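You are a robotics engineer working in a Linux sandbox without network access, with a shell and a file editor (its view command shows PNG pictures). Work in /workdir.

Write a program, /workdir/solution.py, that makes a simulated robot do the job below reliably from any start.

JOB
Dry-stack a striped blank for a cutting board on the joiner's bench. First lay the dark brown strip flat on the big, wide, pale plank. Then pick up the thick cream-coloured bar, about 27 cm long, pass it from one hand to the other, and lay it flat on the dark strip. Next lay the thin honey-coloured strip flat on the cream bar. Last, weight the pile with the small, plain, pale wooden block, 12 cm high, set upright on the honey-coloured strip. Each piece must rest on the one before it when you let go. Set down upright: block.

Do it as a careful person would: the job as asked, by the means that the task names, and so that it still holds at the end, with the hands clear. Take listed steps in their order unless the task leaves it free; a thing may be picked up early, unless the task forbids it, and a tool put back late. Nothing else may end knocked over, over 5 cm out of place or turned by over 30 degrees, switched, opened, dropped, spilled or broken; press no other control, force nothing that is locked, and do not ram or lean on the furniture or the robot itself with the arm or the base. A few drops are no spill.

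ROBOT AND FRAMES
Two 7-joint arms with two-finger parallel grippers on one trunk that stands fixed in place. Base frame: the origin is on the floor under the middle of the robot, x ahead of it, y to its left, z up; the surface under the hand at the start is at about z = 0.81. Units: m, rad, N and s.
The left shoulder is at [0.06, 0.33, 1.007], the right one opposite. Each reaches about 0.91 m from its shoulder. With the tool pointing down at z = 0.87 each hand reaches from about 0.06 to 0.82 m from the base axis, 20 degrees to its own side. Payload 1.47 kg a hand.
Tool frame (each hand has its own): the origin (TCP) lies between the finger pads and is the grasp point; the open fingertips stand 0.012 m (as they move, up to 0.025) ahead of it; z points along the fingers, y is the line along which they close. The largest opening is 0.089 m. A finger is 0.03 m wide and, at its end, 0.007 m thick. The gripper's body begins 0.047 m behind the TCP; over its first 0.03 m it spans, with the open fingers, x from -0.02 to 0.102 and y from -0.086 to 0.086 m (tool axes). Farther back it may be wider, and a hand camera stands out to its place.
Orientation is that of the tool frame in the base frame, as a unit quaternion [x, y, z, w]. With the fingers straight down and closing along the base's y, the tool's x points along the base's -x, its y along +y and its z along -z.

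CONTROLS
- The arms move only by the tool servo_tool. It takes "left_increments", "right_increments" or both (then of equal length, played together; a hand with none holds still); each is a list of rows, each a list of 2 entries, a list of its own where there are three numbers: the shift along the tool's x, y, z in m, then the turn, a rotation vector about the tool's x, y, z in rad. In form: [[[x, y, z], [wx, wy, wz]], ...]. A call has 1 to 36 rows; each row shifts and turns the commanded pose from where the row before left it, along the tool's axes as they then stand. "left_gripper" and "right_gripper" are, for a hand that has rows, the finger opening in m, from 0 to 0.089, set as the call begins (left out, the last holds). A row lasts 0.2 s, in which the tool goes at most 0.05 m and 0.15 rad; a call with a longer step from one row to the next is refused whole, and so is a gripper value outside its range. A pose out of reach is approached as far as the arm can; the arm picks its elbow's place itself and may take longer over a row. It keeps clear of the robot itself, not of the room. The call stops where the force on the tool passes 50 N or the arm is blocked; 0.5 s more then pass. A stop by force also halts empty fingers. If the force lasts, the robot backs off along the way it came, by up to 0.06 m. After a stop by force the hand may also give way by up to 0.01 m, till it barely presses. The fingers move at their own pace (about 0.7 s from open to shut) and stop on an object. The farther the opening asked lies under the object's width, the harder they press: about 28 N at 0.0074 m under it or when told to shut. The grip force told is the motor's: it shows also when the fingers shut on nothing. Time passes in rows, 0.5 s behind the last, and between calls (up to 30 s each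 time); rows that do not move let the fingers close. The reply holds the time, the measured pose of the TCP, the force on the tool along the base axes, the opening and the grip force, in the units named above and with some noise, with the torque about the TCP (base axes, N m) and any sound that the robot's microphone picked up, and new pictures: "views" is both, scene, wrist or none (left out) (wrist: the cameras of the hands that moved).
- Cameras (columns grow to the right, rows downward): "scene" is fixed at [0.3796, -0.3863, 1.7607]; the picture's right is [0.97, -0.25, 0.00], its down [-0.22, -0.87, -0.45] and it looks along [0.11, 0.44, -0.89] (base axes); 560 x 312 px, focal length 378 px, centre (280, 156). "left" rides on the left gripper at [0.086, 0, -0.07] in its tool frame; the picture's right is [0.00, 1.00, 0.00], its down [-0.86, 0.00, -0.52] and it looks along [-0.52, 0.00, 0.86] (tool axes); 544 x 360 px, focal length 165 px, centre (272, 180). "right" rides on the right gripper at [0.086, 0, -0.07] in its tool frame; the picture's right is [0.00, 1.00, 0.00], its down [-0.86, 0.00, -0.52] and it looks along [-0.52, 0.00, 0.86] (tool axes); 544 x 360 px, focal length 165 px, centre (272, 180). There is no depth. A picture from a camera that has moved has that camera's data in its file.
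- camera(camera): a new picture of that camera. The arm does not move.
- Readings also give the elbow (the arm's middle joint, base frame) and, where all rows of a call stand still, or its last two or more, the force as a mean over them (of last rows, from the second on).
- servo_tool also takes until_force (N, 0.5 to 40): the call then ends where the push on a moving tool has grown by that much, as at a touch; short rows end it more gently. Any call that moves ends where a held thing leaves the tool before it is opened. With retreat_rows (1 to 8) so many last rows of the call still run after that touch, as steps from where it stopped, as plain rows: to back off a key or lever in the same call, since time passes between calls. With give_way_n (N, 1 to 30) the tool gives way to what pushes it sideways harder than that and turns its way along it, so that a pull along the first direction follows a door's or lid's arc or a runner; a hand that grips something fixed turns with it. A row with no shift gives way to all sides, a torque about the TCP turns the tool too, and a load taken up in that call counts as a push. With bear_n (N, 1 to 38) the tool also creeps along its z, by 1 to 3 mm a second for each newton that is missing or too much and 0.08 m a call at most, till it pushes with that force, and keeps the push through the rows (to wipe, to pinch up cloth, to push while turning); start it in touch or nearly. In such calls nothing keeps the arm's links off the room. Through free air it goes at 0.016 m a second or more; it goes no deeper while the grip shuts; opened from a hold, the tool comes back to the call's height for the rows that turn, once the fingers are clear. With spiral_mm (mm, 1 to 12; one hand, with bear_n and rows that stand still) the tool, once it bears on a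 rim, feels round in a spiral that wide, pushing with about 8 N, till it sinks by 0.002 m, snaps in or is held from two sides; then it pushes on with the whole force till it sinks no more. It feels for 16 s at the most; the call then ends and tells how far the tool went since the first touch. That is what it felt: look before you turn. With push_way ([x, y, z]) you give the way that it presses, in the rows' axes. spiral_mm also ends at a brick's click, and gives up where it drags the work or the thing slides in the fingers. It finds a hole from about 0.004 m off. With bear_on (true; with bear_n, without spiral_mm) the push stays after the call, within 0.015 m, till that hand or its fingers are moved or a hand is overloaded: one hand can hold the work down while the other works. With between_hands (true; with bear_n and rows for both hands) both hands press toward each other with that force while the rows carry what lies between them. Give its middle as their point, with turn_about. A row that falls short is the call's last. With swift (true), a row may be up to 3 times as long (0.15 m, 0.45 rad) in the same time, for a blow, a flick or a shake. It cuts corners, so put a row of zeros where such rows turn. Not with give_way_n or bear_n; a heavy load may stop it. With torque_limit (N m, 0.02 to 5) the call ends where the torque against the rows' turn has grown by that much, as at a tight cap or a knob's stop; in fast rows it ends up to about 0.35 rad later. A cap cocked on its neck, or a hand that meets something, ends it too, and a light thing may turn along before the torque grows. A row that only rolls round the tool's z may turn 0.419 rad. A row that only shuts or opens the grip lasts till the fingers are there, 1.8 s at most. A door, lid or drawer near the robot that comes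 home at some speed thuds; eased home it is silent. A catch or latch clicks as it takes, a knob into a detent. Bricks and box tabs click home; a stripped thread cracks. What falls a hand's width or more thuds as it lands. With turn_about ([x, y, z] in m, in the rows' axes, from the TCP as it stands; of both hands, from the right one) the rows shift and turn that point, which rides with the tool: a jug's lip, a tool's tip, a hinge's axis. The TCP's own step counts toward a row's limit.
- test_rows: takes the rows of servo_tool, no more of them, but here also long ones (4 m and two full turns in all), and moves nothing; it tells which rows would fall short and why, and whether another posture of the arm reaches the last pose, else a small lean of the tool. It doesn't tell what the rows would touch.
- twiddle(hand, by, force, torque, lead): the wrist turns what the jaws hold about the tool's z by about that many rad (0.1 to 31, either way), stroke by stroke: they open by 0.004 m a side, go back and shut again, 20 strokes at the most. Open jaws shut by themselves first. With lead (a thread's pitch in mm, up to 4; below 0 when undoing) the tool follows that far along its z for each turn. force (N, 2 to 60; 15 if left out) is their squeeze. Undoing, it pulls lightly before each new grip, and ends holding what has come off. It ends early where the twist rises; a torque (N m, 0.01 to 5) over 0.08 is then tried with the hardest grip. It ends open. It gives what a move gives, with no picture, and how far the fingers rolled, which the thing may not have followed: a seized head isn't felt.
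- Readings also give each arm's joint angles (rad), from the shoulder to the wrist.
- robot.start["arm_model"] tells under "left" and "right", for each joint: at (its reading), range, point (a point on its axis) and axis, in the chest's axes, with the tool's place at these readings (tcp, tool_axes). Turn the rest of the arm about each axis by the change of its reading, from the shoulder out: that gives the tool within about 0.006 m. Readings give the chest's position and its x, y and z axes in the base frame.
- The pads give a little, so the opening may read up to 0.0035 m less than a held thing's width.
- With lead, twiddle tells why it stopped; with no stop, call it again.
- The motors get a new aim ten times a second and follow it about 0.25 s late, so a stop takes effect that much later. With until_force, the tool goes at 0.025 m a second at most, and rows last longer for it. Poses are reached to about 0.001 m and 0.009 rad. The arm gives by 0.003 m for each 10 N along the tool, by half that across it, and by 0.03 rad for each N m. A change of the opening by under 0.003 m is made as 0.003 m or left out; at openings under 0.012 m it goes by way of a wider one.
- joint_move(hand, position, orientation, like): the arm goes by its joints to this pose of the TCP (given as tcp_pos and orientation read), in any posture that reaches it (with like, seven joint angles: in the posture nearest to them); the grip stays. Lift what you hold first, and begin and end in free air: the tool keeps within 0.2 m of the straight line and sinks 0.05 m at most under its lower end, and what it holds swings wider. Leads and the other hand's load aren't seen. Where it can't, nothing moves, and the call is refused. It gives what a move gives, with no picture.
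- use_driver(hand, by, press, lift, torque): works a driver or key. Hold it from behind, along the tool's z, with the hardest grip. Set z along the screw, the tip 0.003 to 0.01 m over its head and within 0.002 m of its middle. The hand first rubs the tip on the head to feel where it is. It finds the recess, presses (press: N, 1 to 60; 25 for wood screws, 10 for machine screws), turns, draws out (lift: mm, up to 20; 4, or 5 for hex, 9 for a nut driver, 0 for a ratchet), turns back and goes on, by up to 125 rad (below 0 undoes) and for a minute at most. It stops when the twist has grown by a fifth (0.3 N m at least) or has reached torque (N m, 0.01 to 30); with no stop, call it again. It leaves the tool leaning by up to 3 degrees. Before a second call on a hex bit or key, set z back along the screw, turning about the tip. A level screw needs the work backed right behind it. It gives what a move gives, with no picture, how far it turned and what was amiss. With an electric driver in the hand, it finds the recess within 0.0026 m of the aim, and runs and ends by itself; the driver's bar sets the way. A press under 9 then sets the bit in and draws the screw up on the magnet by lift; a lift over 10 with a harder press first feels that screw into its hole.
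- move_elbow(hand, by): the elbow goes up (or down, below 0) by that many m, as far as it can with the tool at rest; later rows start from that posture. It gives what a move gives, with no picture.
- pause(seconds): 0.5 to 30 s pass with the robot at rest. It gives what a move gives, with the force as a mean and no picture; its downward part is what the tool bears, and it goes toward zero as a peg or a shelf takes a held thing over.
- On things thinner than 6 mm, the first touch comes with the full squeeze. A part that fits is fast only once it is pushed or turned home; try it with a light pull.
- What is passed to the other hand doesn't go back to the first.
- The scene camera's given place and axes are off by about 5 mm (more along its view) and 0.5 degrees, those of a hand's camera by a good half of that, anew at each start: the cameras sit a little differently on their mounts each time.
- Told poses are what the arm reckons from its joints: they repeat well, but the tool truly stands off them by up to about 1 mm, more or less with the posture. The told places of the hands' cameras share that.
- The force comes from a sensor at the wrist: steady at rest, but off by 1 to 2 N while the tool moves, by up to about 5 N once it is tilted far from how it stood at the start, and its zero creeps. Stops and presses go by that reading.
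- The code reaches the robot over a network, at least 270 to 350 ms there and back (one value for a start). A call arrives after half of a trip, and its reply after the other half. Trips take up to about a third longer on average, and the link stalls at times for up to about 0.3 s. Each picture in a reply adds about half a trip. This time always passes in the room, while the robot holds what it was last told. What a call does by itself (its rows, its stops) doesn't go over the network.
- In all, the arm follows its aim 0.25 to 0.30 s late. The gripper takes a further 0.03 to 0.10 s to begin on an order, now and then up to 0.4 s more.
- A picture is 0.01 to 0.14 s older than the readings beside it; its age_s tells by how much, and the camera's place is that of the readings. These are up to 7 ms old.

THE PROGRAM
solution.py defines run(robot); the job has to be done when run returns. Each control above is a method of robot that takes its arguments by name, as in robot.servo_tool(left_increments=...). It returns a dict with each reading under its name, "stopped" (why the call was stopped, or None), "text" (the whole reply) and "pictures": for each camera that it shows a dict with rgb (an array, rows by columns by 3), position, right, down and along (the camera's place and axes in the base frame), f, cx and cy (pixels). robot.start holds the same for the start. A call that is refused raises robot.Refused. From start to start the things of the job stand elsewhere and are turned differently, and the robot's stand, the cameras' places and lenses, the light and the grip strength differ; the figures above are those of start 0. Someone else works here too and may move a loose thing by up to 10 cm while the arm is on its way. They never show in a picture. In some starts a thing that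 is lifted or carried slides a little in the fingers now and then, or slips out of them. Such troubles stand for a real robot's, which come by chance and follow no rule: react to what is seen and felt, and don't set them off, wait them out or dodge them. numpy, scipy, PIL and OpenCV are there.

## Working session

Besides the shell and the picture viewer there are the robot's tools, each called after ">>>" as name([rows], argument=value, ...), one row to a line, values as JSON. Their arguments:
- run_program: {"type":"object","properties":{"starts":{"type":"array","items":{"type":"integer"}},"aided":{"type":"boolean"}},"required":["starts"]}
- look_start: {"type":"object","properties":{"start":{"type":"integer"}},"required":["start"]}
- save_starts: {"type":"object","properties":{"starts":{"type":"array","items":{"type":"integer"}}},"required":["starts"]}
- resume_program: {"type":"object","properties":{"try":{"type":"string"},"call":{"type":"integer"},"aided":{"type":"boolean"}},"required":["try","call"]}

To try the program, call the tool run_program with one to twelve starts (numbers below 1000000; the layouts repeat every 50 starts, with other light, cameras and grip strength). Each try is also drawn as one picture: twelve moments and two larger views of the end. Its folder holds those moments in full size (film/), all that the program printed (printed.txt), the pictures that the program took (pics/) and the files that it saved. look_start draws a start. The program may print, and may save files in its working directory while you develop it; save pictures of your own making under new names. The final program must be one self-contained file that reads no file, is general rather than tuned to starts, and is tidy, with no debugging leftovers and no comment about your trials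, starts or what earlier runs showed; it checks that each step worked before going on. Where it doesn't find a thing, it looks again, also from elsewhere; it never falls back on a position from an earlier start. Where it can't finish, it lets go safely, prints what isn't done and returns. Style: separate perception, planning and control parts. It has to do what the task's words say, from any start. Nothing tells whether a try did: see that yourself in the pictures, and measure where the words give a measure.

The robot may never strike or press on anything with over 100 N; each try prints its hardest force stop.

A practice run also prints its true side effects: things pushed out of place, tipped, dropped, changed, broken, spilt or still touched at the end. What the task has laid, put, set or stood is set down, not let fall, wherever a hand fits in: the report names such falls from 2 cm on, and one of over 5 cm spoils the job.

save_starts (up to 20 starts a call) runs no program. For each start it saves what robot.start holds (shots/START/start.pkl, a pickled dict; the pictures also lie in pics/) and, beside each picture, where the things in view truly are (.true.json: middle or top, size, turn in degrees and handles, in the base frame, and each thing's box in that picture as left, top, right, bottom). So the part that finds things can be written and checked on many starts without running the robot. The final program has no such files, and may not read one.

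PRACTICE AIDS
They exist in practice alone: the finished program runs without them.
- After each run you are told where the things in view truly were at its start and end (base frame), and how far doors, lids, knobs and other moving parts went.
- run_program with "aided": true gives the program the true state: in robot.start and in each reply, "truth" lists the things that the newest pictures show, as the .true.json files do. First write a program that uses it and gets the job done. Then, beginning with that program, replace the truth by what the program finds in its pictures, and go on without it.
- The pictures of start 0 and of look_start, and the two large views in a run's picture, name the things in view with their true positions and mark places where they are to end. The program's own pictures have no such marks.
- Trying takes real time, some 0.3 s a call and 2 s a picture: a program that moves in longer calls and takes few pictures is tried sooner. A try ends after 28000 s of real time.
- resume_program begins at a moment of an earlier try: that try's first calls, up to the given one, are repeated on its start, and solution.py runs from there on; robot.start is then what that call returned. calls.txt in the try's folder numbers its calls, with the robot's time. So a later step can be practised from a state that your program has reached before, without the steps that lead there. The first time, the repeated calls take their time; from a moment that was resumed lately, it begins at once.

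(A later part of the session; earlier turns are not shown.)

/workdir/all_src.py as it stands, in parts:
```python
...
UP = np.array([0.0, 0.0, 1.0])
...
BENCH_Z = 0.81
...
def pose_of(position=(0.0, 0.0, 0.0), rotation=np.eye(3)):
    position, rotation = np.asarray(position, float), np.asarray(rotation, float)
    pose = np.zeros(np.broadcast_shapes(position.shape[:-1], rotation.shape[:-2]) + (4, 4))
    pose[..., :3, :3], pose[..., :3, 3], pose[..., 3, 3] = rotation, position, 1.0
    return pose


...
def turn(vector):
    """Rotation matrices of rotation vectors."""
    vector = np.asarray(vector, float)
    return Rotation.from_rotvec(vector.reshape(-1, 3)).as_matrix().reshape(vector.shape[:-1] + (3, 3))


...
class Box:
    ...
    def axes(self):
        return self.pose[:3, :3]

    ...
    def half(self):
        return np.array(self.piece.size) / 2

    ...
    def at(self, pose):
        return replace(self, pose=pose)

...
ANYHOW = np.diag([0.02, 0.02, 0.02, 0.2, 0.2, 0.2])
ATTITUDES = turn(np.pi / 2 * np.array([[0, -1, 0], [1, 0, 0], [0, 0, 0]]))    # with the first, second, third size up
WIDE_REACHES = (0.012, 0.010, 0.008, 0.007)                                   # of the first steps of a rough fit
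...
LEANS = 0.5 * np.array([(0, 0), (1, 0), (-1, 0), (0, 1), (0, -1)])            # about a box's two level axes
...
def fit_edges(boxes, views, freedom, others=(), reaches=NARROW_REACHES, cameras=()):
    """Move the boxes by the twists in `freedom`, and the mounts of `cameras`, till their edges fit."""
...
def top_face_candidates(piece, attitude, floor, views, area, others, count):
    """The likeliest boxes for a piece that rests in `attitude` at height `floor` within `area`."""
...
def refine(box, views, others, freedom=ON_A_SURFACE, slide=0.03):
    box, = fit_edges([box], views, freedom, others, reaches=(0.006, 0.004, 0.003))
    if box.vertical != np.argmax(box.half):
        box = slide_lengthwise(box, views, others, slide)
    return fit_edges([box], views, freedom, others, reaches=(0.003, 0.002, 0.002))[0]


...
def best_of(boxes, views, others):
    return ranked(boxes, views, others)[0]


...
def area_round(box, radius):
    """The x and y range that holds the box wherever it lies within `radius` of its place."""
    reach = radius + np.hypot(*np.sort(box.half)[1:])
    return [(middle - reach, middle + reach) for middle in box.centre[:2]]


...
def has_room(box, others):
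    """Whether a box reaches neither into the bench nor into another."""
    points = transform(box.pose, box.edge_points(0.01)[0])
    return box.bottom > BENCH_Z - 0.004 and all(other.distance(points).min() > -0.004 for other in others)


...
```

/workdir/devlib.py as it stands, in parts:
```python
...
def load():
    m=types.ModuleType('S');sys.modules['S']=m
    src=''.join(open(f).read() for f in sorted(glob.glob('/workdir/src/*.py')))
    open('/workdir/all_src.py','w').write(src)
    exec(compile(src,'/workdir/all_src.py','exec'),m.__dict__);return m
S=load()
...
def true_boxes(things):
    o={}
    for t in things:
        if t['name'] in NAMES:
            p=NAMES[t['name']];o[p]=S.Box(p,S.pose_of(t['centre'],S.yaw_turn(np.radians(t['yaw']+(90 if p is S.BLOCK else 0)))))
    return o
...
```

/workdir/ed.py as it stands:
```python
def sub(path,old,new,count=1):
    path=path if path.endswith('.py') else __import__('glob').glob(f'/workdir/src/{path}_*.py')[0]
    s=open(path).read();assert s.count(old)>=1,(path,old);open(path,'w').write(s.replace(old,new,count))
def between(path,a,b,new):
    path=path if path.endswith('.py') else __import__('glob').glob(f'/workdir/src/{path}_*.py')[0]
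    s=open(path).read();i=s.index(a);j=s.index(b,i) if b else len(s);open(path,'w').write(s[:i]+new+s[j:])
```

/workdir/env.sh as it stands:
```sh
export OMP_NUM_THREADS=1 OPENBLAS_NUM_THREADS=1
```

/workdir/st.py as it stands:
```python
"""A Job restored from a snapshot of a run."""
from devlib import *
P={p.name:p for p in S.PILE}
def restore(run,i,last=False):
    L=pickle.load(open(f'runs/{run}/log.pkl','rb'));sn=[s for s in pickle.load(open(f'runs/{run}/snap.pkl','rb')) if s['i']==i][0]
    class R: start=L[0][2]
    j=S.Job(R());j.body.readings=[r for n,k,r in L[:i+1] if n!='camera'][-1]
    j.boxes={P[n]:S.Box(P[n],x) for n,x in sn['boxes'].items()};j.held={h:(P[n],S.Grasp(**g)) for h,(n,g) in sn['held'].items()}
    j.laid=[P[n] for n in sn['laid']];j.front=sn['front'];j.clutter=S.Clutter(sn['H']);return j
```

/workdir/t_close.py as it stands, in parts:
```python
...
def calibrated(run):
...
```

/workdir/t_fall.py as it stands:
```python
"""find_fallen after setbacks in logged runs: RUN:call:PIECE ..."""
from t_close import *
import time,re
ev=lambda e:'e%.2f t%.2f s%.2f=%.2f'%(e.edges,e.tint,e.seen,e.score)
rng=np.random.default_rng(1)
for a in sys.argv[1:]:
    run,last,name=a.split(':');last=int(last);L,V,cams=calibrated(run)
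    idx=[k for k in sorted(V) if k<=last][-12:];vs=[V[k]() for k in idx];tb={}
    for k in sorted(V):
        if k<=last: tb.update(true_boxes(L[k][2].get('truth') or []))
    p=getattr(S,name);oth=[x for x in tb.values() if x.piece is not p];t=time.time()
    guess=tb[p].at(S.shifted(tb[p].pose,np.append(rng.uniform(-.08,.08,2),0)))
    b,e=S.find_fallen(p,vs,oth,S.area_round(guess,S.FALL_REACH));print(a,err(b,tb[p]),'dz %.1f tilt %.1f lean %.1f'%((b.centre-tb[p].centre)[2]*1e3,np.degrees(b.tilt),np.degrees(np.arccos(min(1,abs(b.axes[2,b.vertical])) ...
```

View /workdir/v/a.png

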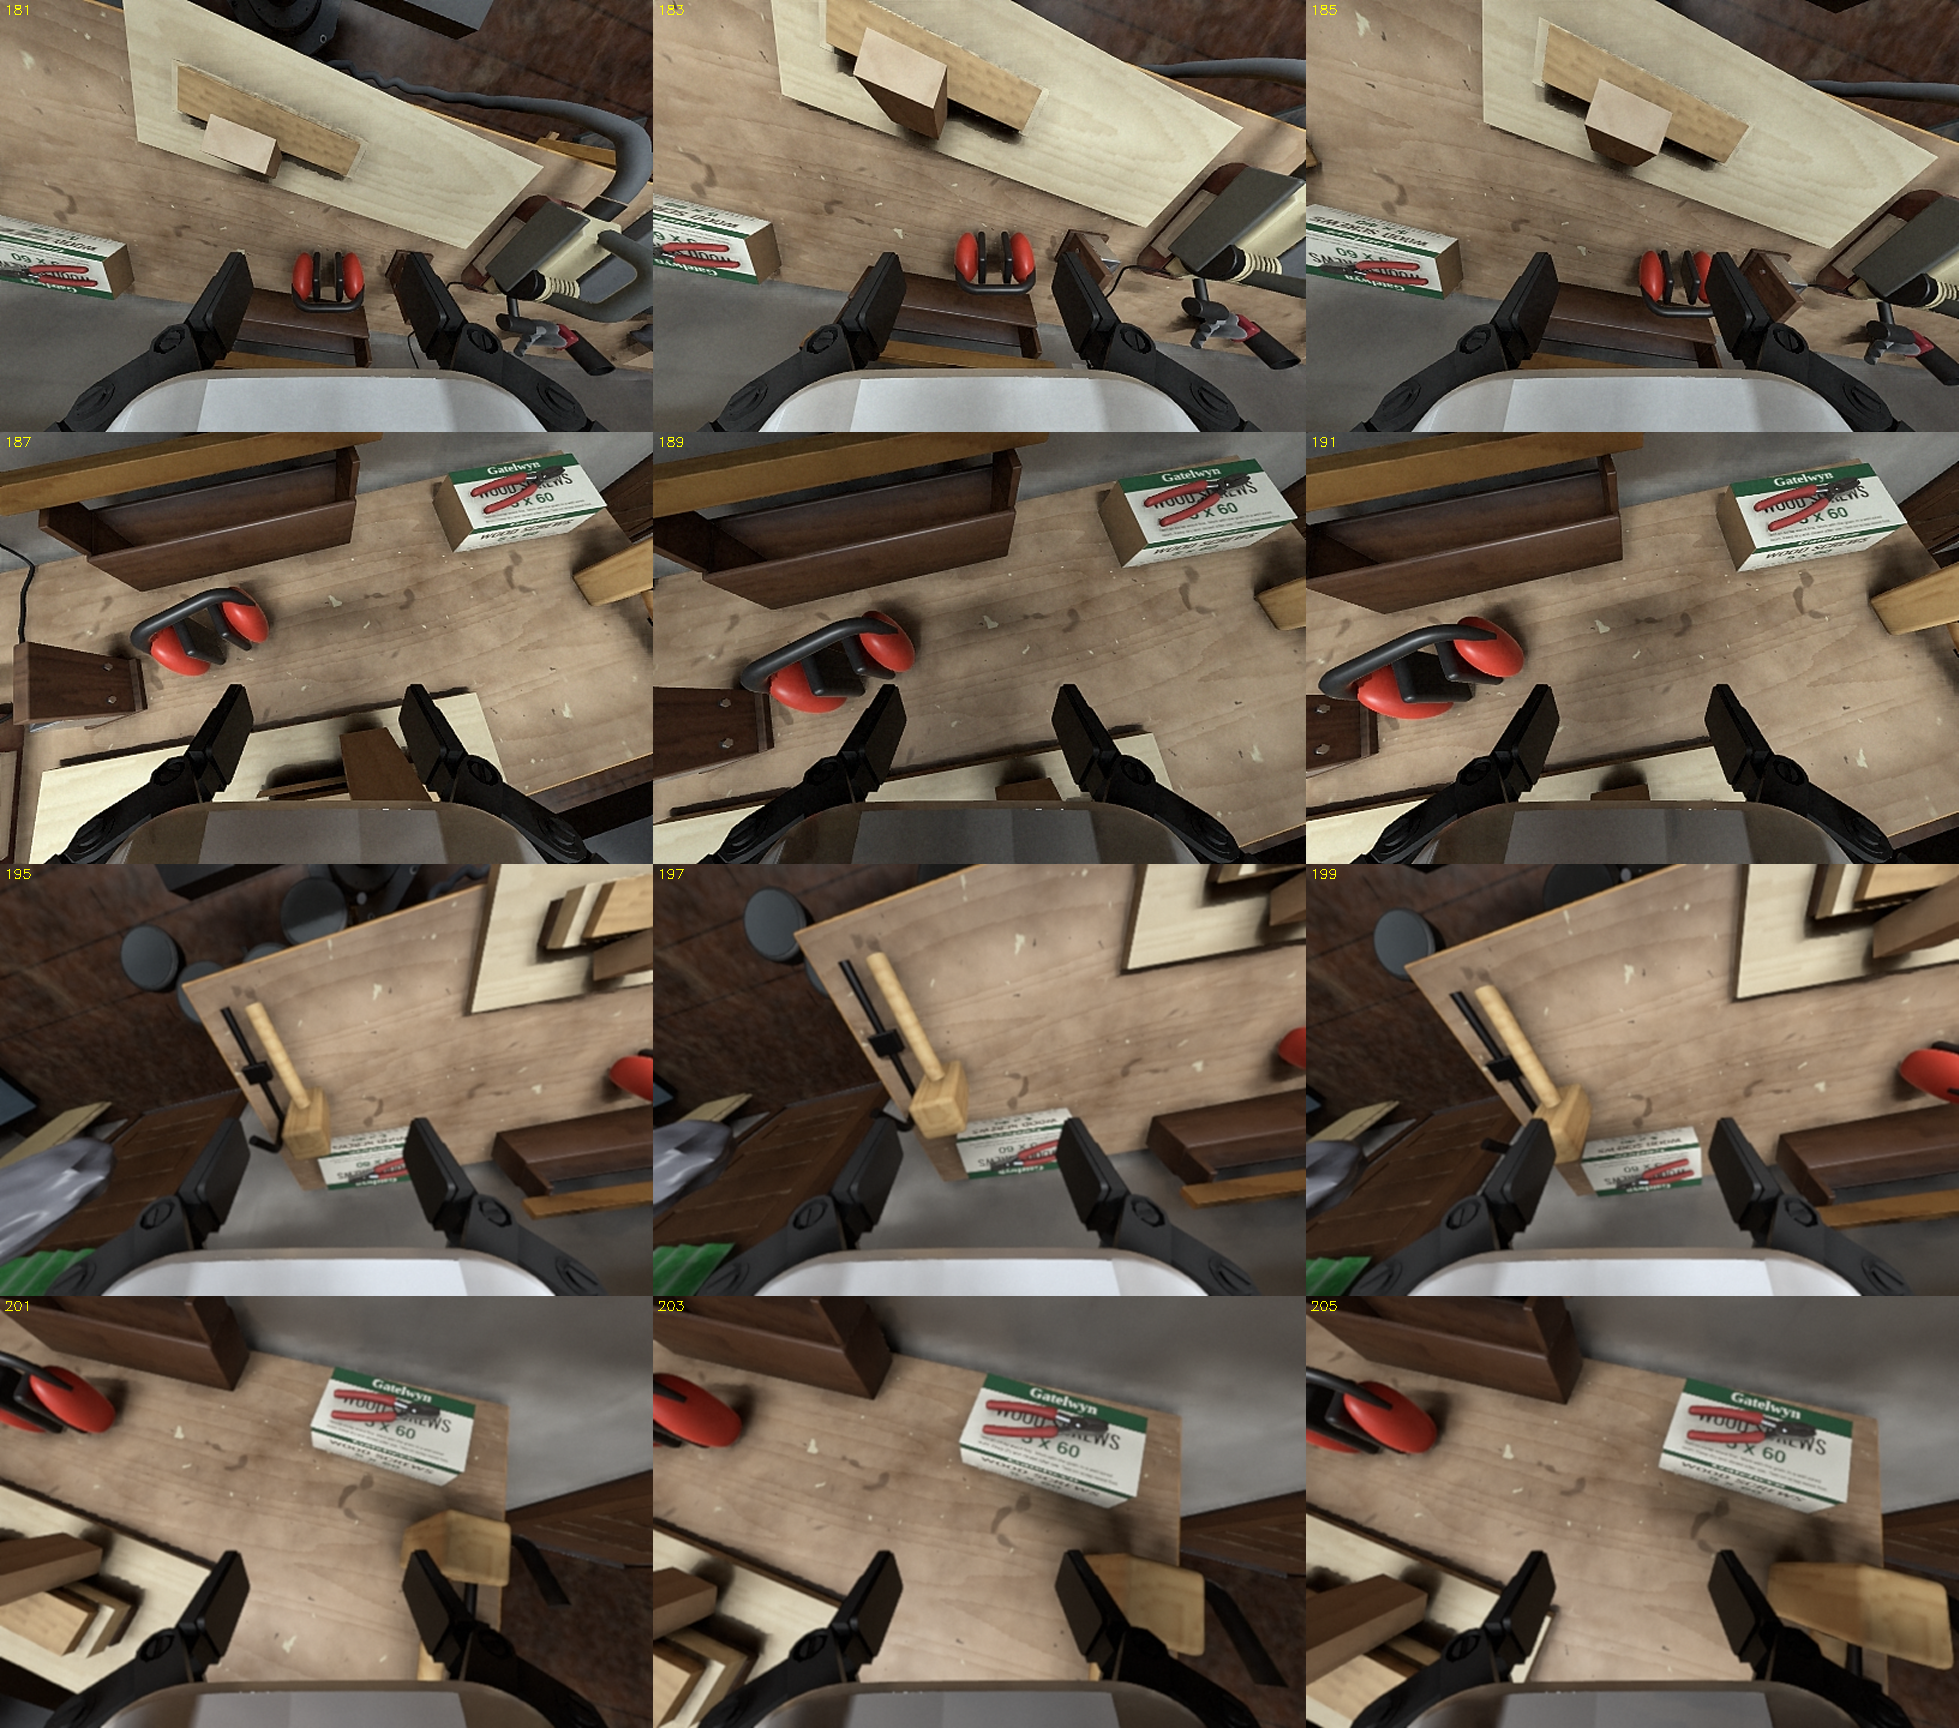

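```bash
cd /workdir && . ./env.sh && python3 - <<'E'
from ed import *
between('25','    for attitude, floor in product(attitudes','            box, = fit_edges([settled','''    for attitude, floor in product(attitudes, np.arange(BENCH_Z, highest + 0.01, 0.018)):
        height = np.abs(attitude[2]) @ piece.size
        in_the_way = others if height < 0.1 else ()     # a tall piece may lean out over the others
        for box in top_face_candidates(piece, attitude, floor, views, area, in_the_way, 2):
            leans = turn(LEANS @ np.delete(box.axes.T, box.vertical, axis=0))
            propped += [fit_edges([box.at(pose)], views, ANYHOW, others, WIDE_REACHES)[0]
                        for pose in pose_of(box.centre + height / 2 * (UP - leans @ UP), leans @ box.axes)]
''')
E
sleep 200; cat /tmp/bash_jobs.1000/6169d4835464/stdout; grep -l "find_fallen" runs/*/dev.txt; grep "find_fallen" runs/01[3-6]*/dev.txt | cut -c1-170
```

```text
runs/006_start16/dev.txt
runs/013_start1/dev.txt
runs/013_start11/dev.txt
runs/013_start4/dev.txt
runs/013_start7/dev.txt
runs/013_start8/dev.txt
runs/014_start1/dev.txt
runs/014_start12/dev.txt
runs/014_start13/dev.txt
runs/014_start15/dev.txt
runs/014_start17/dev.txt
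runs/016_start103/dev.txt
runs/016_start109/dev.txt
runs/016_start17/dev.txt
runs/016_start32/dev.txt
runs/016_start33/dev.txt
runs/016_start35/dev.txt
runs/016_start36/dev.txt
runs/016_start37/dev.txt
runs/013_start1/dev.txt:96 find_fallen block err(0.9 0.4 0.0 | 0.1) tilt 0.0/0 e0.45 t0.95 s1.00 =0.45 [48.9s]
runs/013_start1/dev.txt:206 find_fallen block err(0.6 0.3 0.0 | 0.6) tilt 90.0/90 e0.47 t0.94 s1.00 =0.47 [74.2s]
runs/013_start11/dev.txt:247 find_fallen block err(0.3 -0.1 0.0 | -7.5) tilt 90.0/90 e0.49 t0.97 s1.00 =0.49 [67.0s]
runs/013_start11/dev.txt:332 find_fallen block err(-0.2 0.2 0.0 | -89.4) tilt 90.0/90 e0.48 t0.97 s1.00 =0.48 [58.4s]
runs/013_start11/dev.txt:388 find_fallen block err(-110.7 531.3 -60.0 | -86.5) tilt 90.0/0 e0.30 t0.86 s1.00 =0.30 [59.2s]
runs/013_start11/dev.txt:388 find_fallen cream bar err(-53.1 -27.8 40.8 | 0.7) tilt 5.1/0 e0.28 t0.62 s0.89 =0.26 [20.7s]
runs/013_start11/dev.txt:388 find_fallen dark strip err(380.9 34.0 55.1 | 2.5) tilt 1.8/0 e0.24 t0.27 s1.00 =0.14 [19.6s]
runs/013_start11/dev.txt:420 find_fallen block err(-0.8 -0.4 0.5 | 0.7) tilt 1.0/0 e0.49 t0.94 s1.00 =0.49 [72.0s]
runs/013_start11/dev.txt:420 find_fallen cream bar err(-53.7 -27.8 39.5 | 0.3) tilt 5.3/0 e0.30 t0.61 s0.88 =0.28 [17.3s]
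runs/013_start11/dev.txt:420 find_fallen dark strip err(380.8 33.1 55.2 | 2.5) tilt 2.1/0 e0.24 t0.27 s1.00 =0.13 [20.5s]
runs/013_start4/dev.txt:242 find_fallen block err(-0.2 0.0 0.0 | 15.1) tilt 90.0/90 e0.52 t0.96 s1.00 =0.52 [64.7s]
runs/013_start7/dev.txt:183 find_fallen honey strip err(-0.4 -0.5 0.0 | 0.6) tilt 0.0/0 e0.50 t0.63 s0.70 =0.47 [13.9s]
runs/013_start7/dev.txt:252 find_fallen block err(-1.6 -1.4 0.0 | -0.1) tilt 90.0/90 e0.52 t0.96 s1.00 =0.52 [58.2s]
runs/013_start8/dev.txt:207 find_fallen block err(-1.2 0.6 0.0 | 7.5) tilt 90.0/90 e0.48 t0.94 s1.00 =0.48 [74.3s]
runs/014_start1/dev.txt:96 find_fallen cream bar err(0.1 -0.7 0.0 | -0.1) tilt 8.6/8 e0.48 t0.96 s1.00 =0.48 [9.4s]
runs/014_start12/dev.txt:208 find_fallen block err(0.4 -0.8 0.0 | -88.8) tilt 90.0/90 e0.50 t0.96 s1.00 =0.50 [99.8s]
runs/014_start13/dev.txt:66 find_fallen block err(3.5 2.3 -0.0 | 0.9) tilt 0.0/0 e0.40 t0.91 s1.00 =0.40 [32.4s]
runs/014_start13/dev.txt:151 find_fallen block err(3.5 2.3 -0.0 | 1.0) tilt 0.0/0 e0.40 t0.91 s1.00 =0.40 [73.0s]
runs/014_start13/dev.txt:250 find_fallen block err(4.1 2.3 0.0 | 0.8) tilt 90.0/90 e0.42 t0.85 s1.00 =0.42 [102.5s]
runs/014_start15/dev.txt:72 find_fallen block err(-1.3 -0.5 0.0 | 0.4) tilt 0.0/0 e0.40 t0.91 s1.00 =0.40 [33.8s]
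runs/014_start15/dev.txt:72 find_fallen honey strip err(-1.7 -0.1 0.0 | 0.3) tilt 0.0/0 e0.45 t0.95 s1.00 =0.45 [13.2s]
runs/014_start15/dev.txt:207 find_fallen block err(-0.8 -0.4 0.0 | 27.4) tilt 90.0/90 e0.44 t0.96 s1.00 =0.44 [103.8s]
runs/014_start15/dev.txt:253 find_fallen block err(-0.1 -0.2 0.0 | 21.0) tilt 90.0/90 e0.44 t0.96 s1.00 =0.44 [68.2s]
runs/014_start17/dev.txt:114 find_fallen block err(-2.4 0.6 0.0 | 0.1) tilt 0.0/0 e0.37 t0.90 s1.00 =0.37 [62.1s]
runs/014_start17/dev.txt:215 find_fallen block err(-101.6 619.9 -35.0 | -84.7) tilt 90.0/90 e0.28 t0.83 s1.00 =0.28 [107.2s]
runs/014_start17/dev.txt:215 find_fallen honey strip err(0.7 0.2 0.0 | 0.1) tilt 0.0/0 e0.54 t0.67 s1.00 =0.53 [25.1s]
runs/014_start17/dev.txt:249 find_fallen block err(-99.4 620.5 -19.9 | -89.3) tilt 85.1/90 e0.30 t0.89 s1.00 =0.30 [73.0s]
runs/014_start17/dev.txt:279 find_fallen block err(159.5 462.3 5.0 | 2.0) tilt 0.0/90 e0.30 t0.62 s0.77 =0.27 [51.9s]
runs/014_start17/dev.txt:319 find_fallen block err(151.8 471.5 19.3 | 5.0) tilt 3.0/90 e0.36 t0.76 s0.67 =0.36 [55.6s]
runs/014_start17/dev.txt:353 find_fallen block err(153.2 489.1 5.0 | 4.2) tilt 0.0/90 e0.28 t0.77 s0.77 =0.28 [53.4s]
runs/014_start17/dev.txt:387 find_fallen block err(153.2 475.0 5.0 | 4.1) tilt 0.0/90 e0.32 t0.64 s0.87 =0.30 [54.0s]
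runs/014_start17/dev.txt:423 find_fallen block err(156.9 489.4 5.0 | -1.8) tilt 0.0/90 e0.27 t0.83 s0.77 =0.27 [54.8s]
runs/014_start17/dev.txt:457 find_fallen block err(148.7 473.0 9.0 | 10.3) tilt 4.7/90 e0.35 t0.64 s0.73 =0.33 [72.0s]
runs/016_start103/dev.txt:68 find_fallen block err(-93.8 454.7 22.8 | -44.9) tilt 4.4/0 e0.29 t0.82 s0.70 =0.29 [19.8s]
runs/016_start103/dev.txt:68 find_fallen block err(2.7 1.0 0.0 | -1.3) tilt 0.0/0 e0.33 t0.90 s1.00 =0.33 [34.0s]
runs/016_start103/dev.txt:68 find_fallen honey strip err(0.8 -1.4 0.0 | 0.0) tilt 0.0/0 e0.39 t0.86 s1.00 =0.39 [8.3s]
runs/016_start103/dev.txt:68 find_fallen dark strip err(2.9 -1.0 0.0 | -0.3) tilt 0.0/0 e0.41 t0.77 s1.00 =0.41 [8.9s]
runs/016_start103/dev.txt:137 find_fallen block err(-200.5 538.4 -40.0 | -47.6) tilt 90.0/0 e0.30 t0.64 s1.00 =0.29 [21.0s]
runs/016_start103/dev.txt:137 find_fallen block err(-83.3 474.6 0.0 | -53.4) tilt 0.0/0 e0.30 t0.87 s0.57 =0.30 [36.1s]
runs/016_start103/dev.txt:137 find_fallen honey strip err(-2.8 -0.4 22.1 | 1.1) tilt 12.5/0 e0.21 t0.72 s1.00 =0.21 [8.6s]
runs/016_start103/dev.txt:137 find_fallen cream bar err(1.5 -0.5 0.0 | 0.6) tilt 0.0/0 e0.52 t0.96 s1.00 =0.52 [9.4s]
runs/016_start103/dev.txt:178 find_fallen block err(-88.5 449.9 0.0 | -51.4) tilt 0.0/0 e0.33 t0.60 s0.70 =0.30 [24.2s]
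runs/016_start103/dev.txt:178 find_fallen block err(-86.3 464.1 0.0 | -53.9) tilt 0.0/0 e0.33 t0.77 s0.57 =0.33 [47.3s]
runs/016_start103/dev.txt:178 find_fallen cream bar err(2.1 -1.0 0.0 | 0.6) tilt 0.0/0 e0.48 t0.89 s1.00 =0.48 [15.8s]
runs/016_start103/dev.txt:239 find_fallen block err(-93.9 454.7 21.4 | -45.1) tilt 4.2/0 e0.29 t0.84 s0.70 =0.29 [20.6s]
runs/016_start103/dev.txt:239 find_fallen block err(2.5 1.0 0.0 | -1.1) tilt 0.0/0 e0.33 t0.92 s1.00 =0.33 [35.7s]
runs/016_start103/dev.txt:239 find_fallen honey strip err(0.5 -0.9 0.0 | 0.0) tilt 0.0/0 e0.38 t0.88 s1.00 =0.38 [8.7s]
runs/016_start103/dev.txt:275 find_fallen block err(-200.9 538.4 -40.0 | -48.0) tilt 90.0/0 e0.31 t0.67 s1.00 =0.30 [19.8s]
runs/016_start103/dev.txt:275 find_fallen block err(0.1 -0.3 0.0 | 4.2) tilt 0.0/0 e0.30 t0.94 s1.00 =0.30 [34.8s]
runs/016_start103/dev.txt:275 find_fallen honey strip err(0.5 1.5 0.0 | 0.5) tilt 0.0/0 e0.40 t0.91 s1.00 =0.40 [10.6s]
runs/016_start103/dev.txt:318 find_fallen block err(-88.8 451.2 0.0 | -51.5) tilt 0.0/0 e0.33 t0.63 s0.70 =0.31 [30.3s]
runs/016_start103/dev.txt:318 find_fallen block err(2.6 1.6 0.0 | 0.6) tilt 0.0/0 e0.31 t0.93 s1.00 =0.31 [44.0s]
runs/016_start103/dev.txt:400 find_fallen block err(-76.6 437.0 27.3 | 40.4) tilt 2.0/0 e0.29 t0.79 s1.00 =0.29 [40.0s]
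runs/016_start103/dev.txt:400 find_fallen block err(2.7 1.1 0.0 | -1.1) tilt 0.0/0 e0.33 t0.92 s1.00 =0.33 [56.3s]
runs/016_start103/dev.txt:436 find_fallen block err(-347.4 566.4 -23.4 | 41.8) tilt 87.5/0 e0.34 t0.85 s0.93 =0.34 [35.3s]
runs/016_start103/dev.txt:474 find_fallen block err(-357.6 534.7 -27.5 | 43.3) tilt 78.0/0 e0.27 t0.86 s1.00 =0.27 [53.3s]
runs/016_start103/dev.txt:474 find_fallen block err(-0.1 -0.3 0.0 | 4.4) tilt 0.0/0 e0.30 t0.94 s1.00 =0.30 [98.4s]
runs/016_start103/dev.txt:512 find_fallen block err(-350.6 605.1 -40.0 | 43.2) tilt 90.0/0 e0.31 t0.84 s1.00 =0.31 [39.9s]
runs/016_start103/dev.txt:512 find_fallen block err(2.5 1.7 0.0 | 0.5) tilt 0.0/0 e0.31 t0.93 s1.00 =0.31 [77.8s]
runs/016_start109/dev.txt:207 find_fallen block err(-0.4 -0.9 0.0 | 20.3) tilt 90.0/90 e0.52 t0.96 s1.00 =0.52 [38.3s]
runs/016_start17/dev.txt:114 find_fallen block err(-2.3 0.6 0.0 | 0.2) tilt 0.0/0 e0.35 t0.91 s1.00 =0.35 [22.7s]
runs/016_start17/dev.txt:114 find_fallen cream bar err(0.5 -0.1 0.0 | 0.1) tilt 0.0/0 e0.45 t0.94 s1.00 =0.45 [10.9s]
runs/016_start17/dev.txt:207 find_fallen block err(-61.6 4.3 28.8 | -1.1) tilt 82.4/25 e0.30 t0.59 s1.00 =0.26 [38.2s]
runs/016_start17/dev.txt:207 find_fallen block err(-77.2 534.9 -23.0 | -81.8) tilt 0.0/25 e0.28 t0.86 s0.53 =0.28 [80.5s]
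runs/016_start17/dev.txt:239 find_fallen block err(64.9 88.0 -28.0 | -0.0) tilt 90.0/25 e0.19 t0.67 s1.00 =0.19 [41.9s]
runs/016_start17/dev.txt:239 find_fallen block err(-74.3 538.4 -63.0 | -84.5) tilt 90.0/25 e0.24 t0.87 s1.00 =0.24 [52.9s]
runs/016_start17/dev.txt:271 find_fallen block err(151.3 242.8 -63.0 | -4.7) tilt 90.0/25 e0.23 t0.66 s1.00 =0.22 [35.6s]
runs/016_start17/dev.txt:271 find_fallen block err(-82.7 539.7 -63.0 | -79.7) tilt 90.0/25 e0.33 t0.89 s0.83 =0.33 [55.4s]
runs/016_start17/dev.txt:303 find_fallen block err(-60.9 7.5 28.3 | 0.3) tilt 81.9/25 e0.26 t0.61 s1.00 =0.24 [38.2s]
runs/016_start17/dev.txt:303 find_fallen block err(-77.4 538.0 -63.0 | -81.9) tilt 90.0/25 e0.29 t0.85 s1.00 =0.29 [70.3s]
runs/016_start17/dev.txt:335 find_fallen block err(-105.1 -34.5 -3.0 | -88.3) tilt 0.0/25 e0.29 t0.40 s0.67 =0.20 [44.1s]
runs/016_start17/dev.txt:335 find_fallen block err(-74.1 528.7 -52.3 | -81.4) tilt 79.7/25 e0.21 t0.83 s1.00 =0.21 [66.5s]
runs/016_start17/dev.txt:367 find_fallen block err(-98.3 244.3 43.2 | 6.7) tilt 13.1/25 e0.26 t0.91 s1.00 =0.26 [41.8s]
runs/016_start17/dev.txt:367 find_fallen block err(-81.9 543.3 -63.0 | -83.6) tilt 90.0/25 e0.31 t0.87 s0.87 =0.31 [65.6s]
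runs/016_start17/dev.txt:399 find_fallen block err(-62.0 4.1 29.6 | -0.8) tilt 83.5/25 e0.25 t0.60 s1.00 =0.22 [35.1s]
runs/016_start17/dev.txt:399 find_fallen block err(-77.9 537.8 -63.0 | -82.1) tilt 90.0/25 e0.28 t0.85 s1.00 =0.28 [59.1s]
runs/016_start17/dev.txt:431 find_fallen block err(64.7 86.8 -28.0 | -0.2) tilt 90.0/25 e0.19 t0.65 s1.00 =0.18 [42.2s]
runs/016_start17/dev.txt:431 find_fallen block err(-73.9 534.0 -52.7 | -81.1) tilt 80.0/25 e0.25 t0.84 s1.00 =0.25 [93.3s]
runs/016_start32/dev.txt:324 find_fallen block err(-0.4 0.5 0.0 | -0.6) tilt 90.0/90 e0.48 t0.97 s1.00 =0.48 [37.1s]
runs/016_start33/dev.txt:254 find_fallen block err(-0.2 1.1 0.0 | -88.8) tilt 90.0/90 e0.47 t0.95 s1.00 =0.47 [49.0s]
runs/016_start35/dev.txt:251 find_fallen block err(2.3 -2.7 0.0 | -1.1) tilt 90.0/90 e0.33 t0.89 s1.00 =0.33 [50.9s]
runs/016_start35/dev.txt:251 find_fallen block err(2.3 -2.7 0.0 | -1.1) tilt 90.0/90 e0.33 t0.89 s1.00 =0.33 [69.3s]
runs/016_start35/dev.txt:283 find_fallen block err(3.0 -2.1 0.0 | -1.1) tilt 90.0/90 e0.30 t0.89 s1.00 =0.30 [35.2s]
runs/016_start35/dev.txt:283 find_fallen block err(-251.4 -733.8 -15.0 | -32.0) tilt 90.0/90 e0.32 t0.78 s1.00 =0.32 [56.7s]
runs/016_start35/dev.txt:315 find_fallen block err(1.4 -2.2 0.0 | 0.1) tilt 90.0/90 e0.33 t0.90 s1.00 =0.33 [38.8s]
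runs/016_start35/dev.txt:315 find_fallen block err(-271.8 384.6 -15.0 | 53.5) tilt 90.0/90 e0.37 t0.87 s1.00 =0.37 [61.8s]
runs/016_start35/dev.txt:347 find_fallen block err(2.5 -2.7 0.0 | -1.2) tilt 90.0/90 e0.34 t0.89 s1.00 =0.34 [44.2s]
runs/016_start35/dev.txt:383 find_fallen block err(0.4 -2.9 0.0 | -0.4) tilt 90.0/90 e0.33 t0.93 s1.00 =0.33 [45.0s]
runs/016_start36/dev.txt:378 find_fallen block err(-0.3 0.3 0.0 | 4.7) tilt 90.0/90 e0.47 t0.94 s1.00 =0.47 [38.9s]
runs/016_start37/dev.txt:118 find_fallen dark strip err(0.3 -0.3 0.0 | -0.1) tilt 0.0/0 e0.58 t0.77 s1.00 =0.58 [9.1s]
```

```bash
cd /workdir && . ./env.sh && cat /tmp/bash_jobs.1000/6169d4835464/stdout; awk '{print $NF}' v/find_new2.txt | sort | tail -3; (python3 t_fall.py 016_start17:207:BLOCK 016_start17:239:BLOCK 016_start17:271:BLOCK 016_start35:251:BLOCK 016_start35:283:BLOCK 016_start36:378:BLOCK 014_start1:96:BAR > v/f0.txt & python3 t_fall.py 014_start17:215:BLOCK 014_start17:249:BLOCK 014_start13:250:BLOCK 013_start8:207:BLOCK 014_start15:207:BLOCK 013_start11:420:BLOCK 013_start7:183:OAK > v/f1.txt; wait); cat v/f0.txt v/f1.txt
```

```text
< 011_start10 0.58 0.50 0.54 0.52 0.4
> 011_start10 0.63 0.53 0.58 0.54 0.5
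< 014_start13 0.57 0.52 0.52 0.51 0.3
> 014_start13 0.63 0.53 0.60 0.55 0.5
< 015_start24 0.68 0.54 0.61 0.52 0.4
> 015_start24 0.67 0.54 0.61 0.52 0.4
< 016_start17 0.65 0.54 0.60 0.49 0.4
> 016_start17 0.65 0.54 0.60 0.48 0.4
< 016_start35 0.63 0.52 0.58 0.49 0.5
> 016_start35 0.63 0.52 0.57 0.49 0.5
011_start10 (  0.6   0.1 -0.0)0.63/0.40 ( -0.4   0.2 -0.1)0.53/0.18 ( -0.2  -0.0 -0.1)0.58/0.21 (  0.2  -0.3 -0.4)0.54/0.24 (  1.4  -0.1  0.7)0.54/0.28 35s
014_start13 ( -0.3  -1.2  0.3)0.63/0.36 (  0.7  -0.5  0.2)0.53/0.22 (  1.5  -0.9  0.1)0.60/0.35 (  0.6   0.5  0.8)0.55/0.25 ( -0.2   1.1  0.9)0.50/0.26 35s
016_start103 ( -0.2  -0.6  0.3)0.65/0.46 (  1.1  -0.2  0.1)0.53/0.32 (  1.9  -0.0 -0.2)0.62/0.26 (  1.0   0.7 -0.2)0.51/0.34 (  0.0   1.0  1.1)0.45/0.29 49s
57s
58s
61s
016_start17:207:BLOCK (  0.3   0.1  0.8) dz -0.4 tilt 23.6 lean 23.6 e0.53 t0.89 s1.00=0.53 46s
016_start17:239:BLOCK (  0.6   0.2  0.1) dz -0.7 tilt 24.2 lean 24.2 e0.52 t0.84 s1.00=0.52 49s
016_start17:271:BLOCK ( -0.2  -0.1  1.3) dz -0.5 tilt 23.8 lean 23.8 e0.54 t0.86 s1.00=0.54 49s
016_start35:251:BLOCK ( -0.6  -0.1  1.3) dz 0.0 tilt 90.0 lean 0.0 e0.39 t0.94 s1.00=0.39 52s
016_start35:283:BLOCK ( -0.5   0.0  0.5) dz 0.0 tilt 90.0 lean 0.0 e0.37 t0.94 s1.00=0.37 55s
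016_start36:378:BLOCK ( -0.3   0.3  4.7) dz 0.0 tilt 90.0 lean 0.0 e0.47 t0.94 s1.00=0.47 61s
014_start1:96:BAR (  0.1  -0.8 -0.1) dz -0.0 tilt 8.5 lean 8.5 e0.48 t0.96 s1.00=0.48 16s
014_start17:215:BLOCK ( -3.9  -0.1 88.3) dz 2.2 tilt 89.1 lean 45.0 e0.27 t0.92 s1.00=0.27 45s
014_start17:249:BLOCK ( -3.9  -2.2 -84.8) dz 4.1 tilt 86.0 lean 24.7 e0.23 t0.94 s1.00=0.23 48s
014_start13:250:BLOCK ( -0.1   0.1  1.1) dz 0.0 tilt 90.0 lean 0.0 e0.53 t0.92 s1.00=0.53 47s
013_start8:207:BLOCK ( -1.2   0.6  7.5) dz 0.0 tilt 90.0 lean 0.0 e0.48 t0.94 s1.00=0.48 56s
014_start15:207:BLOCK ( -0.8  -0.4 27.4) dz 0.0 tilt 90.0 lean 0.0 e0.44 t0.96 s1.00=0.44 55s
013_start11:420:BLOCK ( -0.3  -0.4  0.4) dz -0.0 tilt 0.0 lean 0.0 e0.49 t0.94 s1.00=0.49 57s
013_start7:183:OAK ( -0.4  -0.5  0.6) dz 0.0 tilt 0.0 lean 0.0 e0.50 t0.63 s0.70=0.47 17s
```

```bash
cd /workdir && . ./env.sh && cat > x_l.py <<'E'
from t_close import *
ev=lambda e:'e%.2f t%.2f s%.2f=%.2f'%(e.edges,e.tint,e.seen,e.score)
run,last='014_start17',int(sys.argv[1]);L,V,cams=calibrated(run);print([(c.mount*1e3).round() for c in cams.values()])
if len(sys.argv)>2:
    for c,m in zip(cams.values(),pickle.load(open('runs/016_start17/cal.pkl','rb'))): c.mount=m
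idx=[k for k in sorted(V) if k<=last][-12:];vs=[V[k]() for k in idx];tb={}
for k in sorted(V):
    if k<=last:
        tb.update(true_boxes(L[k][2].get('truth') or []))
        for t in L[k][2].get('truth') or []:
            if t['name']=='beech block': T=t
print(T);p=S.BLOCK;oth=[x for x in tb.values() if x.piece is not p];area=S.area_round(tb[p],.03)
for att,floor in S.product(S.ATTITUDES[:2],(.81,.828,.846,.864)):
    h=np.abs(att[2])@p.size
    for box in S.top_face_candidates(p,att,floor,vs,area,oth,2):
        leans=S.turn(S.LEANS@np.delete(box.axes.T,box.vertical,axis=0));o=[]
        for k in (0,1):
            R=[S.refine(S.fit_edges([box.at(pose)],vs,S.ANYHOW,oth,S.WIDE_REACHES)[0],vs,oth,S.ANYHOW) for pose in S.pose_of(box.centre+k*h/2*(S.UP-leans@S.UP),leans@box.axes)]
            b,e=S.best_of(R,vs,oth);o.append('%s lean %.0f %s room %d'%(((b.centre-tb[p].centre)*1e3).round(),np.degrees(np.arccos(min(1,abs(b.axes[2,b.vertical])))),ev(e),S.has_room(b,oth)))
        print(h,floor,((box.centre-tb[p].centre)*1e3).round(),*o,sep=' | ',flush=True)
E
(python3 x_l.py 215 > v/f0.txt & python3 x_l.py 215 1 > v/f1.txt; wait); cat v/f0.txt v/f1.txt
```

```text
[array([ 0.,  0., -1.,  1.,  1.,  2.]), array([ 2., -0.,  2., -5., -2., -2.])]
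{'name': 'beech block', 'centre': [0.432, 0.083, 0.865], 'size': [0.04, 0.07, 0.12], 'yaw': 176.0, 'tilt': 90, 'foot_top_z': [0.83, 0.901]}
0.07000000000000003 | 0.81 | [ 85.  33. -20.] | [ 82.  -1. -20.] lean 29 e0.14 t0.66 s1.00=0.13 room 0 | [ 99.  57. -14.] lean 28 e0.13 t0.81 s1.00=0.13 room 1
0.07000000000000003 | 0.81 | [ 85.  17. -20.] | [ 85.  -7. -16.] lean 32 e0.14 t0.66 s1.00=0.14 room 0 | [ 68.   6. -13.] lean 24 e0.14 t0.82 s1.00=0.14 room 1
0.07000000000000003 | 0.828 | [ 1.  1. -2.] | [ 4. -0.  9.] lean 7 e0.21 t0.92 s1.00=0.21 room 1 | [-21.   2.  -4.] lean 32 e0.32 t0.93 s1.00=0.32 room 0
0.07000000000000003 | 0.828 | [ 41. -11.  -2.] | [ 16. -11.  -0.] lean 8 e0.12 t0.86 s1.00=0.12 room 0 | [ 27. -11.   4.] lean 26 e0.13 t0.78 s1.00=0.13 room 1
0.07000000000000003 | 0.846 | [ 1.  9. 16.] | [ 6.  1. 15.] lean 12 e0.21 t0.89 s1.00=0.21 room 1 | [16.  2. 20.] lean 31 e0.23 t0.88 s1.00=0.23 room 1
0.07000000000000003 | 0.846 | [ -3. -23.  16.] | [  6. -19.   8.] lean 33 e0.21 t0.79 s1.00=0.21 room 0 | [15. -3. 22.] lean 30 e0.21 t0.88 s1.00=0.21 room 1
0.07000000000000003 | 0.864 | [-3. 13. 34.] | [-0.  6. 28.] lean 39 e0.18 t0.75 s1.00=0.18 room 1 | [12.  5. 39.] lean 30 e0.19 t0.74 s1.00=0.19 room 1
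0.07000000000000003 | 0.864 | [-35.  13.  34.] | [-37.  -6.  19.] lean 29 e0.19 t0.64 s1.00=0.18 room 0 | [-55.   6.  33.] lean 27 e0.21 t0.64 s1.00=0.19 room 0
0.04000000000000003 | 0.81 | [ 77.  49. -35.] | [ 79.  45. -32.] lean 23 e0.16 t0.81 s1.00=0.16 room 0 | [ 72.  43. -32.] lean 18 e0.15 t0.74 s1.00=0.15 room 0
0.04000000000000003 | 0.81 | [ 97.  29. -35.] | [ 95.  28. -37.] lean 27 e0.12 t0.83 s1.00=0.12 room 0 | [ 96.  26. -40.] lean 23 e0.12 t0.83 s1.00=0.12 room 0
0.04000000000000003 | 0.828 | [ 13.  21. -17.] | [ 5. 24. -6.] lean 37 e0.22 t0.75 s1.00=0.22 room 0 | [  2.  20. -20.] lean 27 e0.19 t0.78 s1.00=0.19 room 0
0.04000000000000003 | 0.828 | [ -3.   5. -17.] | [ 0. -1. -0.] lean 32 e0.47 t0.94 s1.00=0.47 room 1 | [-10.  -1. -19.] lean 15 e0.20 t0.92 s0.91=0.20 room 0
0.04000000000000003 | 0.846 | [-3. -3.  1.] | [ 0. -1. -0.] lean 32 e0.47 t0.94 s1.00=0.47 room 1 | [-12.  -1.   4.] lean 26 e0.24 t0.94 s1.00=0.24 room 1
0.04000000000000003 | 0.846 | [45.  5.  1.] | [23.  9.  1.] lean 29 e0.15 t0.77 s1.00=0.15 room 1 | [17. 17.  3.] lean 33 e0.15 t0.81 s1.00=0.15 room 0
0.04000000000000003 | 0.864 | [41.  1. 19.] | [15. -3. 26.] lean 7 e0.15 t0.84 s1.00=0.15 room 1 | [16. 17. 16.] lean 23 e0.15 t0.80 s1.00=0.15 room 1
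0.04000000000000003 | 0.864 | [ 5. 37. 19.] | [12. 28. 23.] lean 11 e0.17 t0.78 s1.00=0.17 room 0 | [ 7. 37. 30.] lean 12 e0.17 t0.74 s1.00=0.17 room 1
[array([ 0.,  0., -1.,  1.,  1.,  2.]), array([ 2., -0.,  2., -5., -2., -2.])]
{'name': 'beech block', 'centre': [0.432, 0.083, 0.865], 'size': [0.04, 0.07, 0.12], 'yaw': 176.0, 'tilt': 90, 'foot_top_z': [0.83, 0.901]}
0.07000000000000003 | 0.81 | [ 85.  33. -20.] | [ 86.  22. -19.] lean 33 e0.13 t0.65 s1.00=0.13 room 0 | [ 66.   8. -14.] lean 27 e0.12 t0.75 s1.00=0.12 room 0
0.07000000000000003 | 0.81 | [ 65. -23. -20.] | [ 62. -24. -22.] lean 6 e0.14 t0.66 s1.00=0.13 room 0 | [ 54.  -7. -27.] lean 17 e0.16 t0.64 s1.00=0.15 room 0
0.07000000000000003 | 0.828 | [ 1.  1. -2.] | [  1.  -2. -15.] lean 44 e0.25 t0.93 s1.00=0.25 room 0 | [-21.   1.  -5.] lean 33 e0.35 t0.93 s1.00=0.35 room 0
0.07000000000000003 | 0.828 | [ 41. -19.  -2.] | [ 19. -20.   4.] lean 8 e0.14 t0.87 s1.00=0.14 room 1 | [ 19. -20.   4.] lean 8 e0.14 t0.87 s1.00=0.14 room 1
0.07000000000000003 | 0.846 | [-3.  9. 16.] | [-7.  2. 18.] lean 31 e0.22 t0.83 s1.00=0.22 room 0 | [12.  2. 18.] lean 22 e0.25 t0.86 s1.00=0.25 room 1
0.07000000000000003 | 0.846 | [ -3. -19.  16.] | [ 0. -7.  8.] lean 41 e0.23 t0.93 s1.00=0.23 room 1 | [16.  1. 17.] lean 30 e0.22 t0.89 s1.00=0.22 room 1
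0.07000000000000003 | 0.864 | [-3. 13. 34.] | [ 1.  9. 32.] lean 12 e0.19 t0.73 s1.00=0.19 room 1 | [13.  5. 34.] lean 30 e0.20 t0.75 s1.00=0.20 room 1
0.07000000000000003 | 0.864 | [ 9. 57. 34.] | [10. 51. 43.] lean 30 e0.17 t0.65 s1.00=0.16 room 1 | [ 8. 40. 40.] lean 27 e0.19 t0.74 s1.00=0.19 room 1
0.04000000000000003 | 0.81 | [ 97.   9. -35.] | [ 93.  12. -37.] lean 17 e0.14 t0.79 s1.00=0.14 room 0 | [ 93.   6. -36.] lean 20 e0.15 t0.80 s1.00=0.15 room 0
0.04000000000000003 | 0.81 | [ 77.  37. -35.] | [ 79.  49. -30.] lean 25 e0.16 t0.79 s1.00=0.16 room 0 | [ 74.  46. -36.] lean 18 e0.16 t0.72 s1.00=0.16 room 0
0.04000000000000003 | 0.828 | [ 13.  29. -17.] | [ 14.  23. -10.] lean 31 e0.23 t0.73 s1.00=0.23 room 0 | [ 14.  23. -11.] lean 7 e0.18 t0.82 s1.00=0.18 room 0
0.04000000000000003 | 0.828 | [-15.   9. -17.] | [-15.   2. -17.] lean 18 e0.18 t0.92 s1.00=0.18 room 0 | [ -1.  -0. -10.] lean 37 e0.21 t0.90 s0.93=0.21 room 0
0.04000000000000003 | 0.846 | [-3. -3.  1.] | [ 0. -0.  0.] lean 32 e0.50 t0.94 s1.00=0.50 room 1 | [ 0. -1.  2.] lean 26 e0.23 t0.93 s1.00=0.23 room 1
0.04000000000000003 | 0.846 | [45.  5.  1.] | [19.  8.  2.] lean 6 e0.15 t0.80 s1.00=0.15 room 1 | [19.  8.  2.] lean 6 e0.15 t0.80 s1.00=0.15 room 1
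0.04000000000000003 | 0.864 | [41. -7. 19.] | [18. -7. 20.] lean 8 e0.16 t0.86 s1.00=0.16 room 1 | [18. -7. 20.] lean 8 e0.16 t0.86 s1.00=0.16 room 1
0.04000000000000003 | 0.864 | [ 5. 29. 19.] | [ 5. 27. 18.] lean 7 e0.17 t0.77 s1.00=0.17 room 0 | [ 6. 29. 19.] lean 9 e0.18 t0.76 s1.00=0.18 room 0
```

```bash
cd /workdir && . ./env.sh && python3 - <<'E'
from ed import *
between('25','    for attitude, floor in product(attitudes','            box, = fit_edges([settled','''    for attitude, floor in product(attitudes, np.arange(BENCH_Z, highest + 0.01, 0.018)):
        standing = np.abs(attitude[2]) @ piece.size > 0.1       # then its top is found, and may hang over the others
        for box in top_face_candidates(piece, attitude, floor, views, area, () if standing else others, 2):
            leans = turn(LEANS @ np.delete(box.axes.T, box.vertical, axis=0))
            poses = pose_of(box.centre + standing * box.half[2] * (UP - leans @ UP), leans @ box.axes)
            propped += [fit_edges([box.at(pose)], views, ANYHOW, others, WIDE_REACHES)[0] for pose in poses]
''')
E
(python3 t_fall.py 016_start17:207:BLOCK 016_start17:303:BLOCK 016_start35:315:BLOCK > v/f0.txt & python3 t_fall.py 014_start17:215:BLOCK 014_start17:249:BLOCK 013_start11:420:BLOCK > v/f1.txt; wait); cat v/f0.txt v/f1.txt; cat t_lean.py
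```

```text
016_start17:207:BLOCK (  0.3   0.1  0.8) dz -0.4 tilt 23.6 lean 23.6 e0.53 t0.89 s1.00=0.53 44s
016_start17:303:BLOCK (  0.4  -0.1  0.8) dz -0.6 tilt 23.6 lean 23.6 e0.53 t0.90 s1.00=0.53 45s
016_start35:315:BLOCK ( -0.2   0.5  1.7) dz 0.0 tilt 90.0 lean 0.0 e0.39 t0.91 s1.00=0.39 45s
014_start17:215:BLOCK (  0.1  -0.6 90.0) dz -0.0 tilt 89.8 lean 31.9 e0.47 t0.94 s1.00=0.47 44s
014_start17:249:BLOCK ( -0.0  -0.6 -90.0) dz -0.0 tilt 89.8 lean 32.1 e0.47 t0.95 s1.00=0.47 45s
013_start11:420:BLOCK ( -0.3  -0.4  0.4) dz -0.0 tilt 0.0 lean 0.0 e0.49 t0.94 s1.00=0.49 45s
"""Planning for a block that leans on the pile."""
from st import *
import time
seed=int(sys.argv[1]);rng=np.random.default_rng(seed)
runs=['012_start0','012_start2','012_start26','012_start38','011_start10','011_start14','011_start25','011_start30']
def state(run):
    sn=[s for s in pickle.load(open(f'runs/{run}/snap.pkl','rb')) if s['fn']=='plan_pick' and len(s['laid'])==4][0]
    return restore(run,sn['i'])
def leaning(j,kind,ang,along,flip):
    top=j.boxes[S.OAK];oth=j.others(S.BLOCK);a=top.long_way*np.sign(top.long_way[1]);out=np.cross(a,S.UP)   # out: +x side
    # rises towards the pile
    rise=-out*np.cos(ang)+S.UP*np.sin(ang);nrm=out*np.sin(ang)+S.UP*np.cos(ang)
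    R=np.column_stack([rise,nrm,np.cross(rise,nrm)]) if kind=='roll' else np.column_stack([np.cross(nrm,rise),nrm,rise])
    if flip: R=R*(1,-1,-1)
    b=S.Box(S.BLOCK,S.pose_of(top.centre+along*a+out*.2,R))
    for d in np.arange(.2,0,-.001):
        c=top.centre+along*a+out*d;b=b.at(S.pose_of(c,R));pts=lambda b:S.transform(b.pose,b.edge_points(.003)[0])
        low=pts(b);low=low[low[:,2]<b.bottom+.001];pl=j.boxes[S.PLANK]
        fl=pl.top if (pl.distance(low*(1,1,0)+(0,0,pl.centre[2]))<0).any() else S.BENCH_Z
        b=b.at(S.shifted(b.pose,(fl-b.bottom)*S.UP))
        if min(min(o.distance(pts(b)).min(),b.distance(S.transform(o.pose,o.edge_points(.003)[0])).min()) for o in oth if o.piece is not S.PLANK)<0: return b
for n in range(int(sys.argv[2])):
    run=runs[rng.integers(8)];j=state(run);kind=rng.choice(['roll','pitch']);ang=np.radians(rng.uniform(28,62))
    b=leaning(j,kind,ang,rng.uniform(-.1,.1),rng.integers(2))
    j.boxes[S.BLOCK]=b;t=time.time();h,p=j.choose_grasp(b,S.HANDS,j.spots(b),False,10)
    if h is None:
        sp=S.spots_in_the_open(b,j.room('left').without(S.BLOCK));h,p=j.choose_grasp(b,S.HANDS,sp,False,10);print('   turn',h,'%.1f'%p.cost)
        if h is None: h,p=j.choose_grasp(b,S.HANDS,j.spots(b),False,25)
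    g=p.grasp;f=g and b.pose@g.pose
    print(seed,n,run,kind,'%.0f'%np.degrees(ang),'up %.1f'%b.axes[2,2],(b.centre-(j.front,0,0)).round(3),h,'%.1f'%p.cost,g and 'w%.0f+%.0f off%.0f lean%.0f'%(g.width*1e3,(g.opening-g.width)*1e3,g.pose[2,3]*1e3,np.degrees(np.arccos(-f[2,2]))),'%.0fs'%(time.time()-t),flush=True)
```

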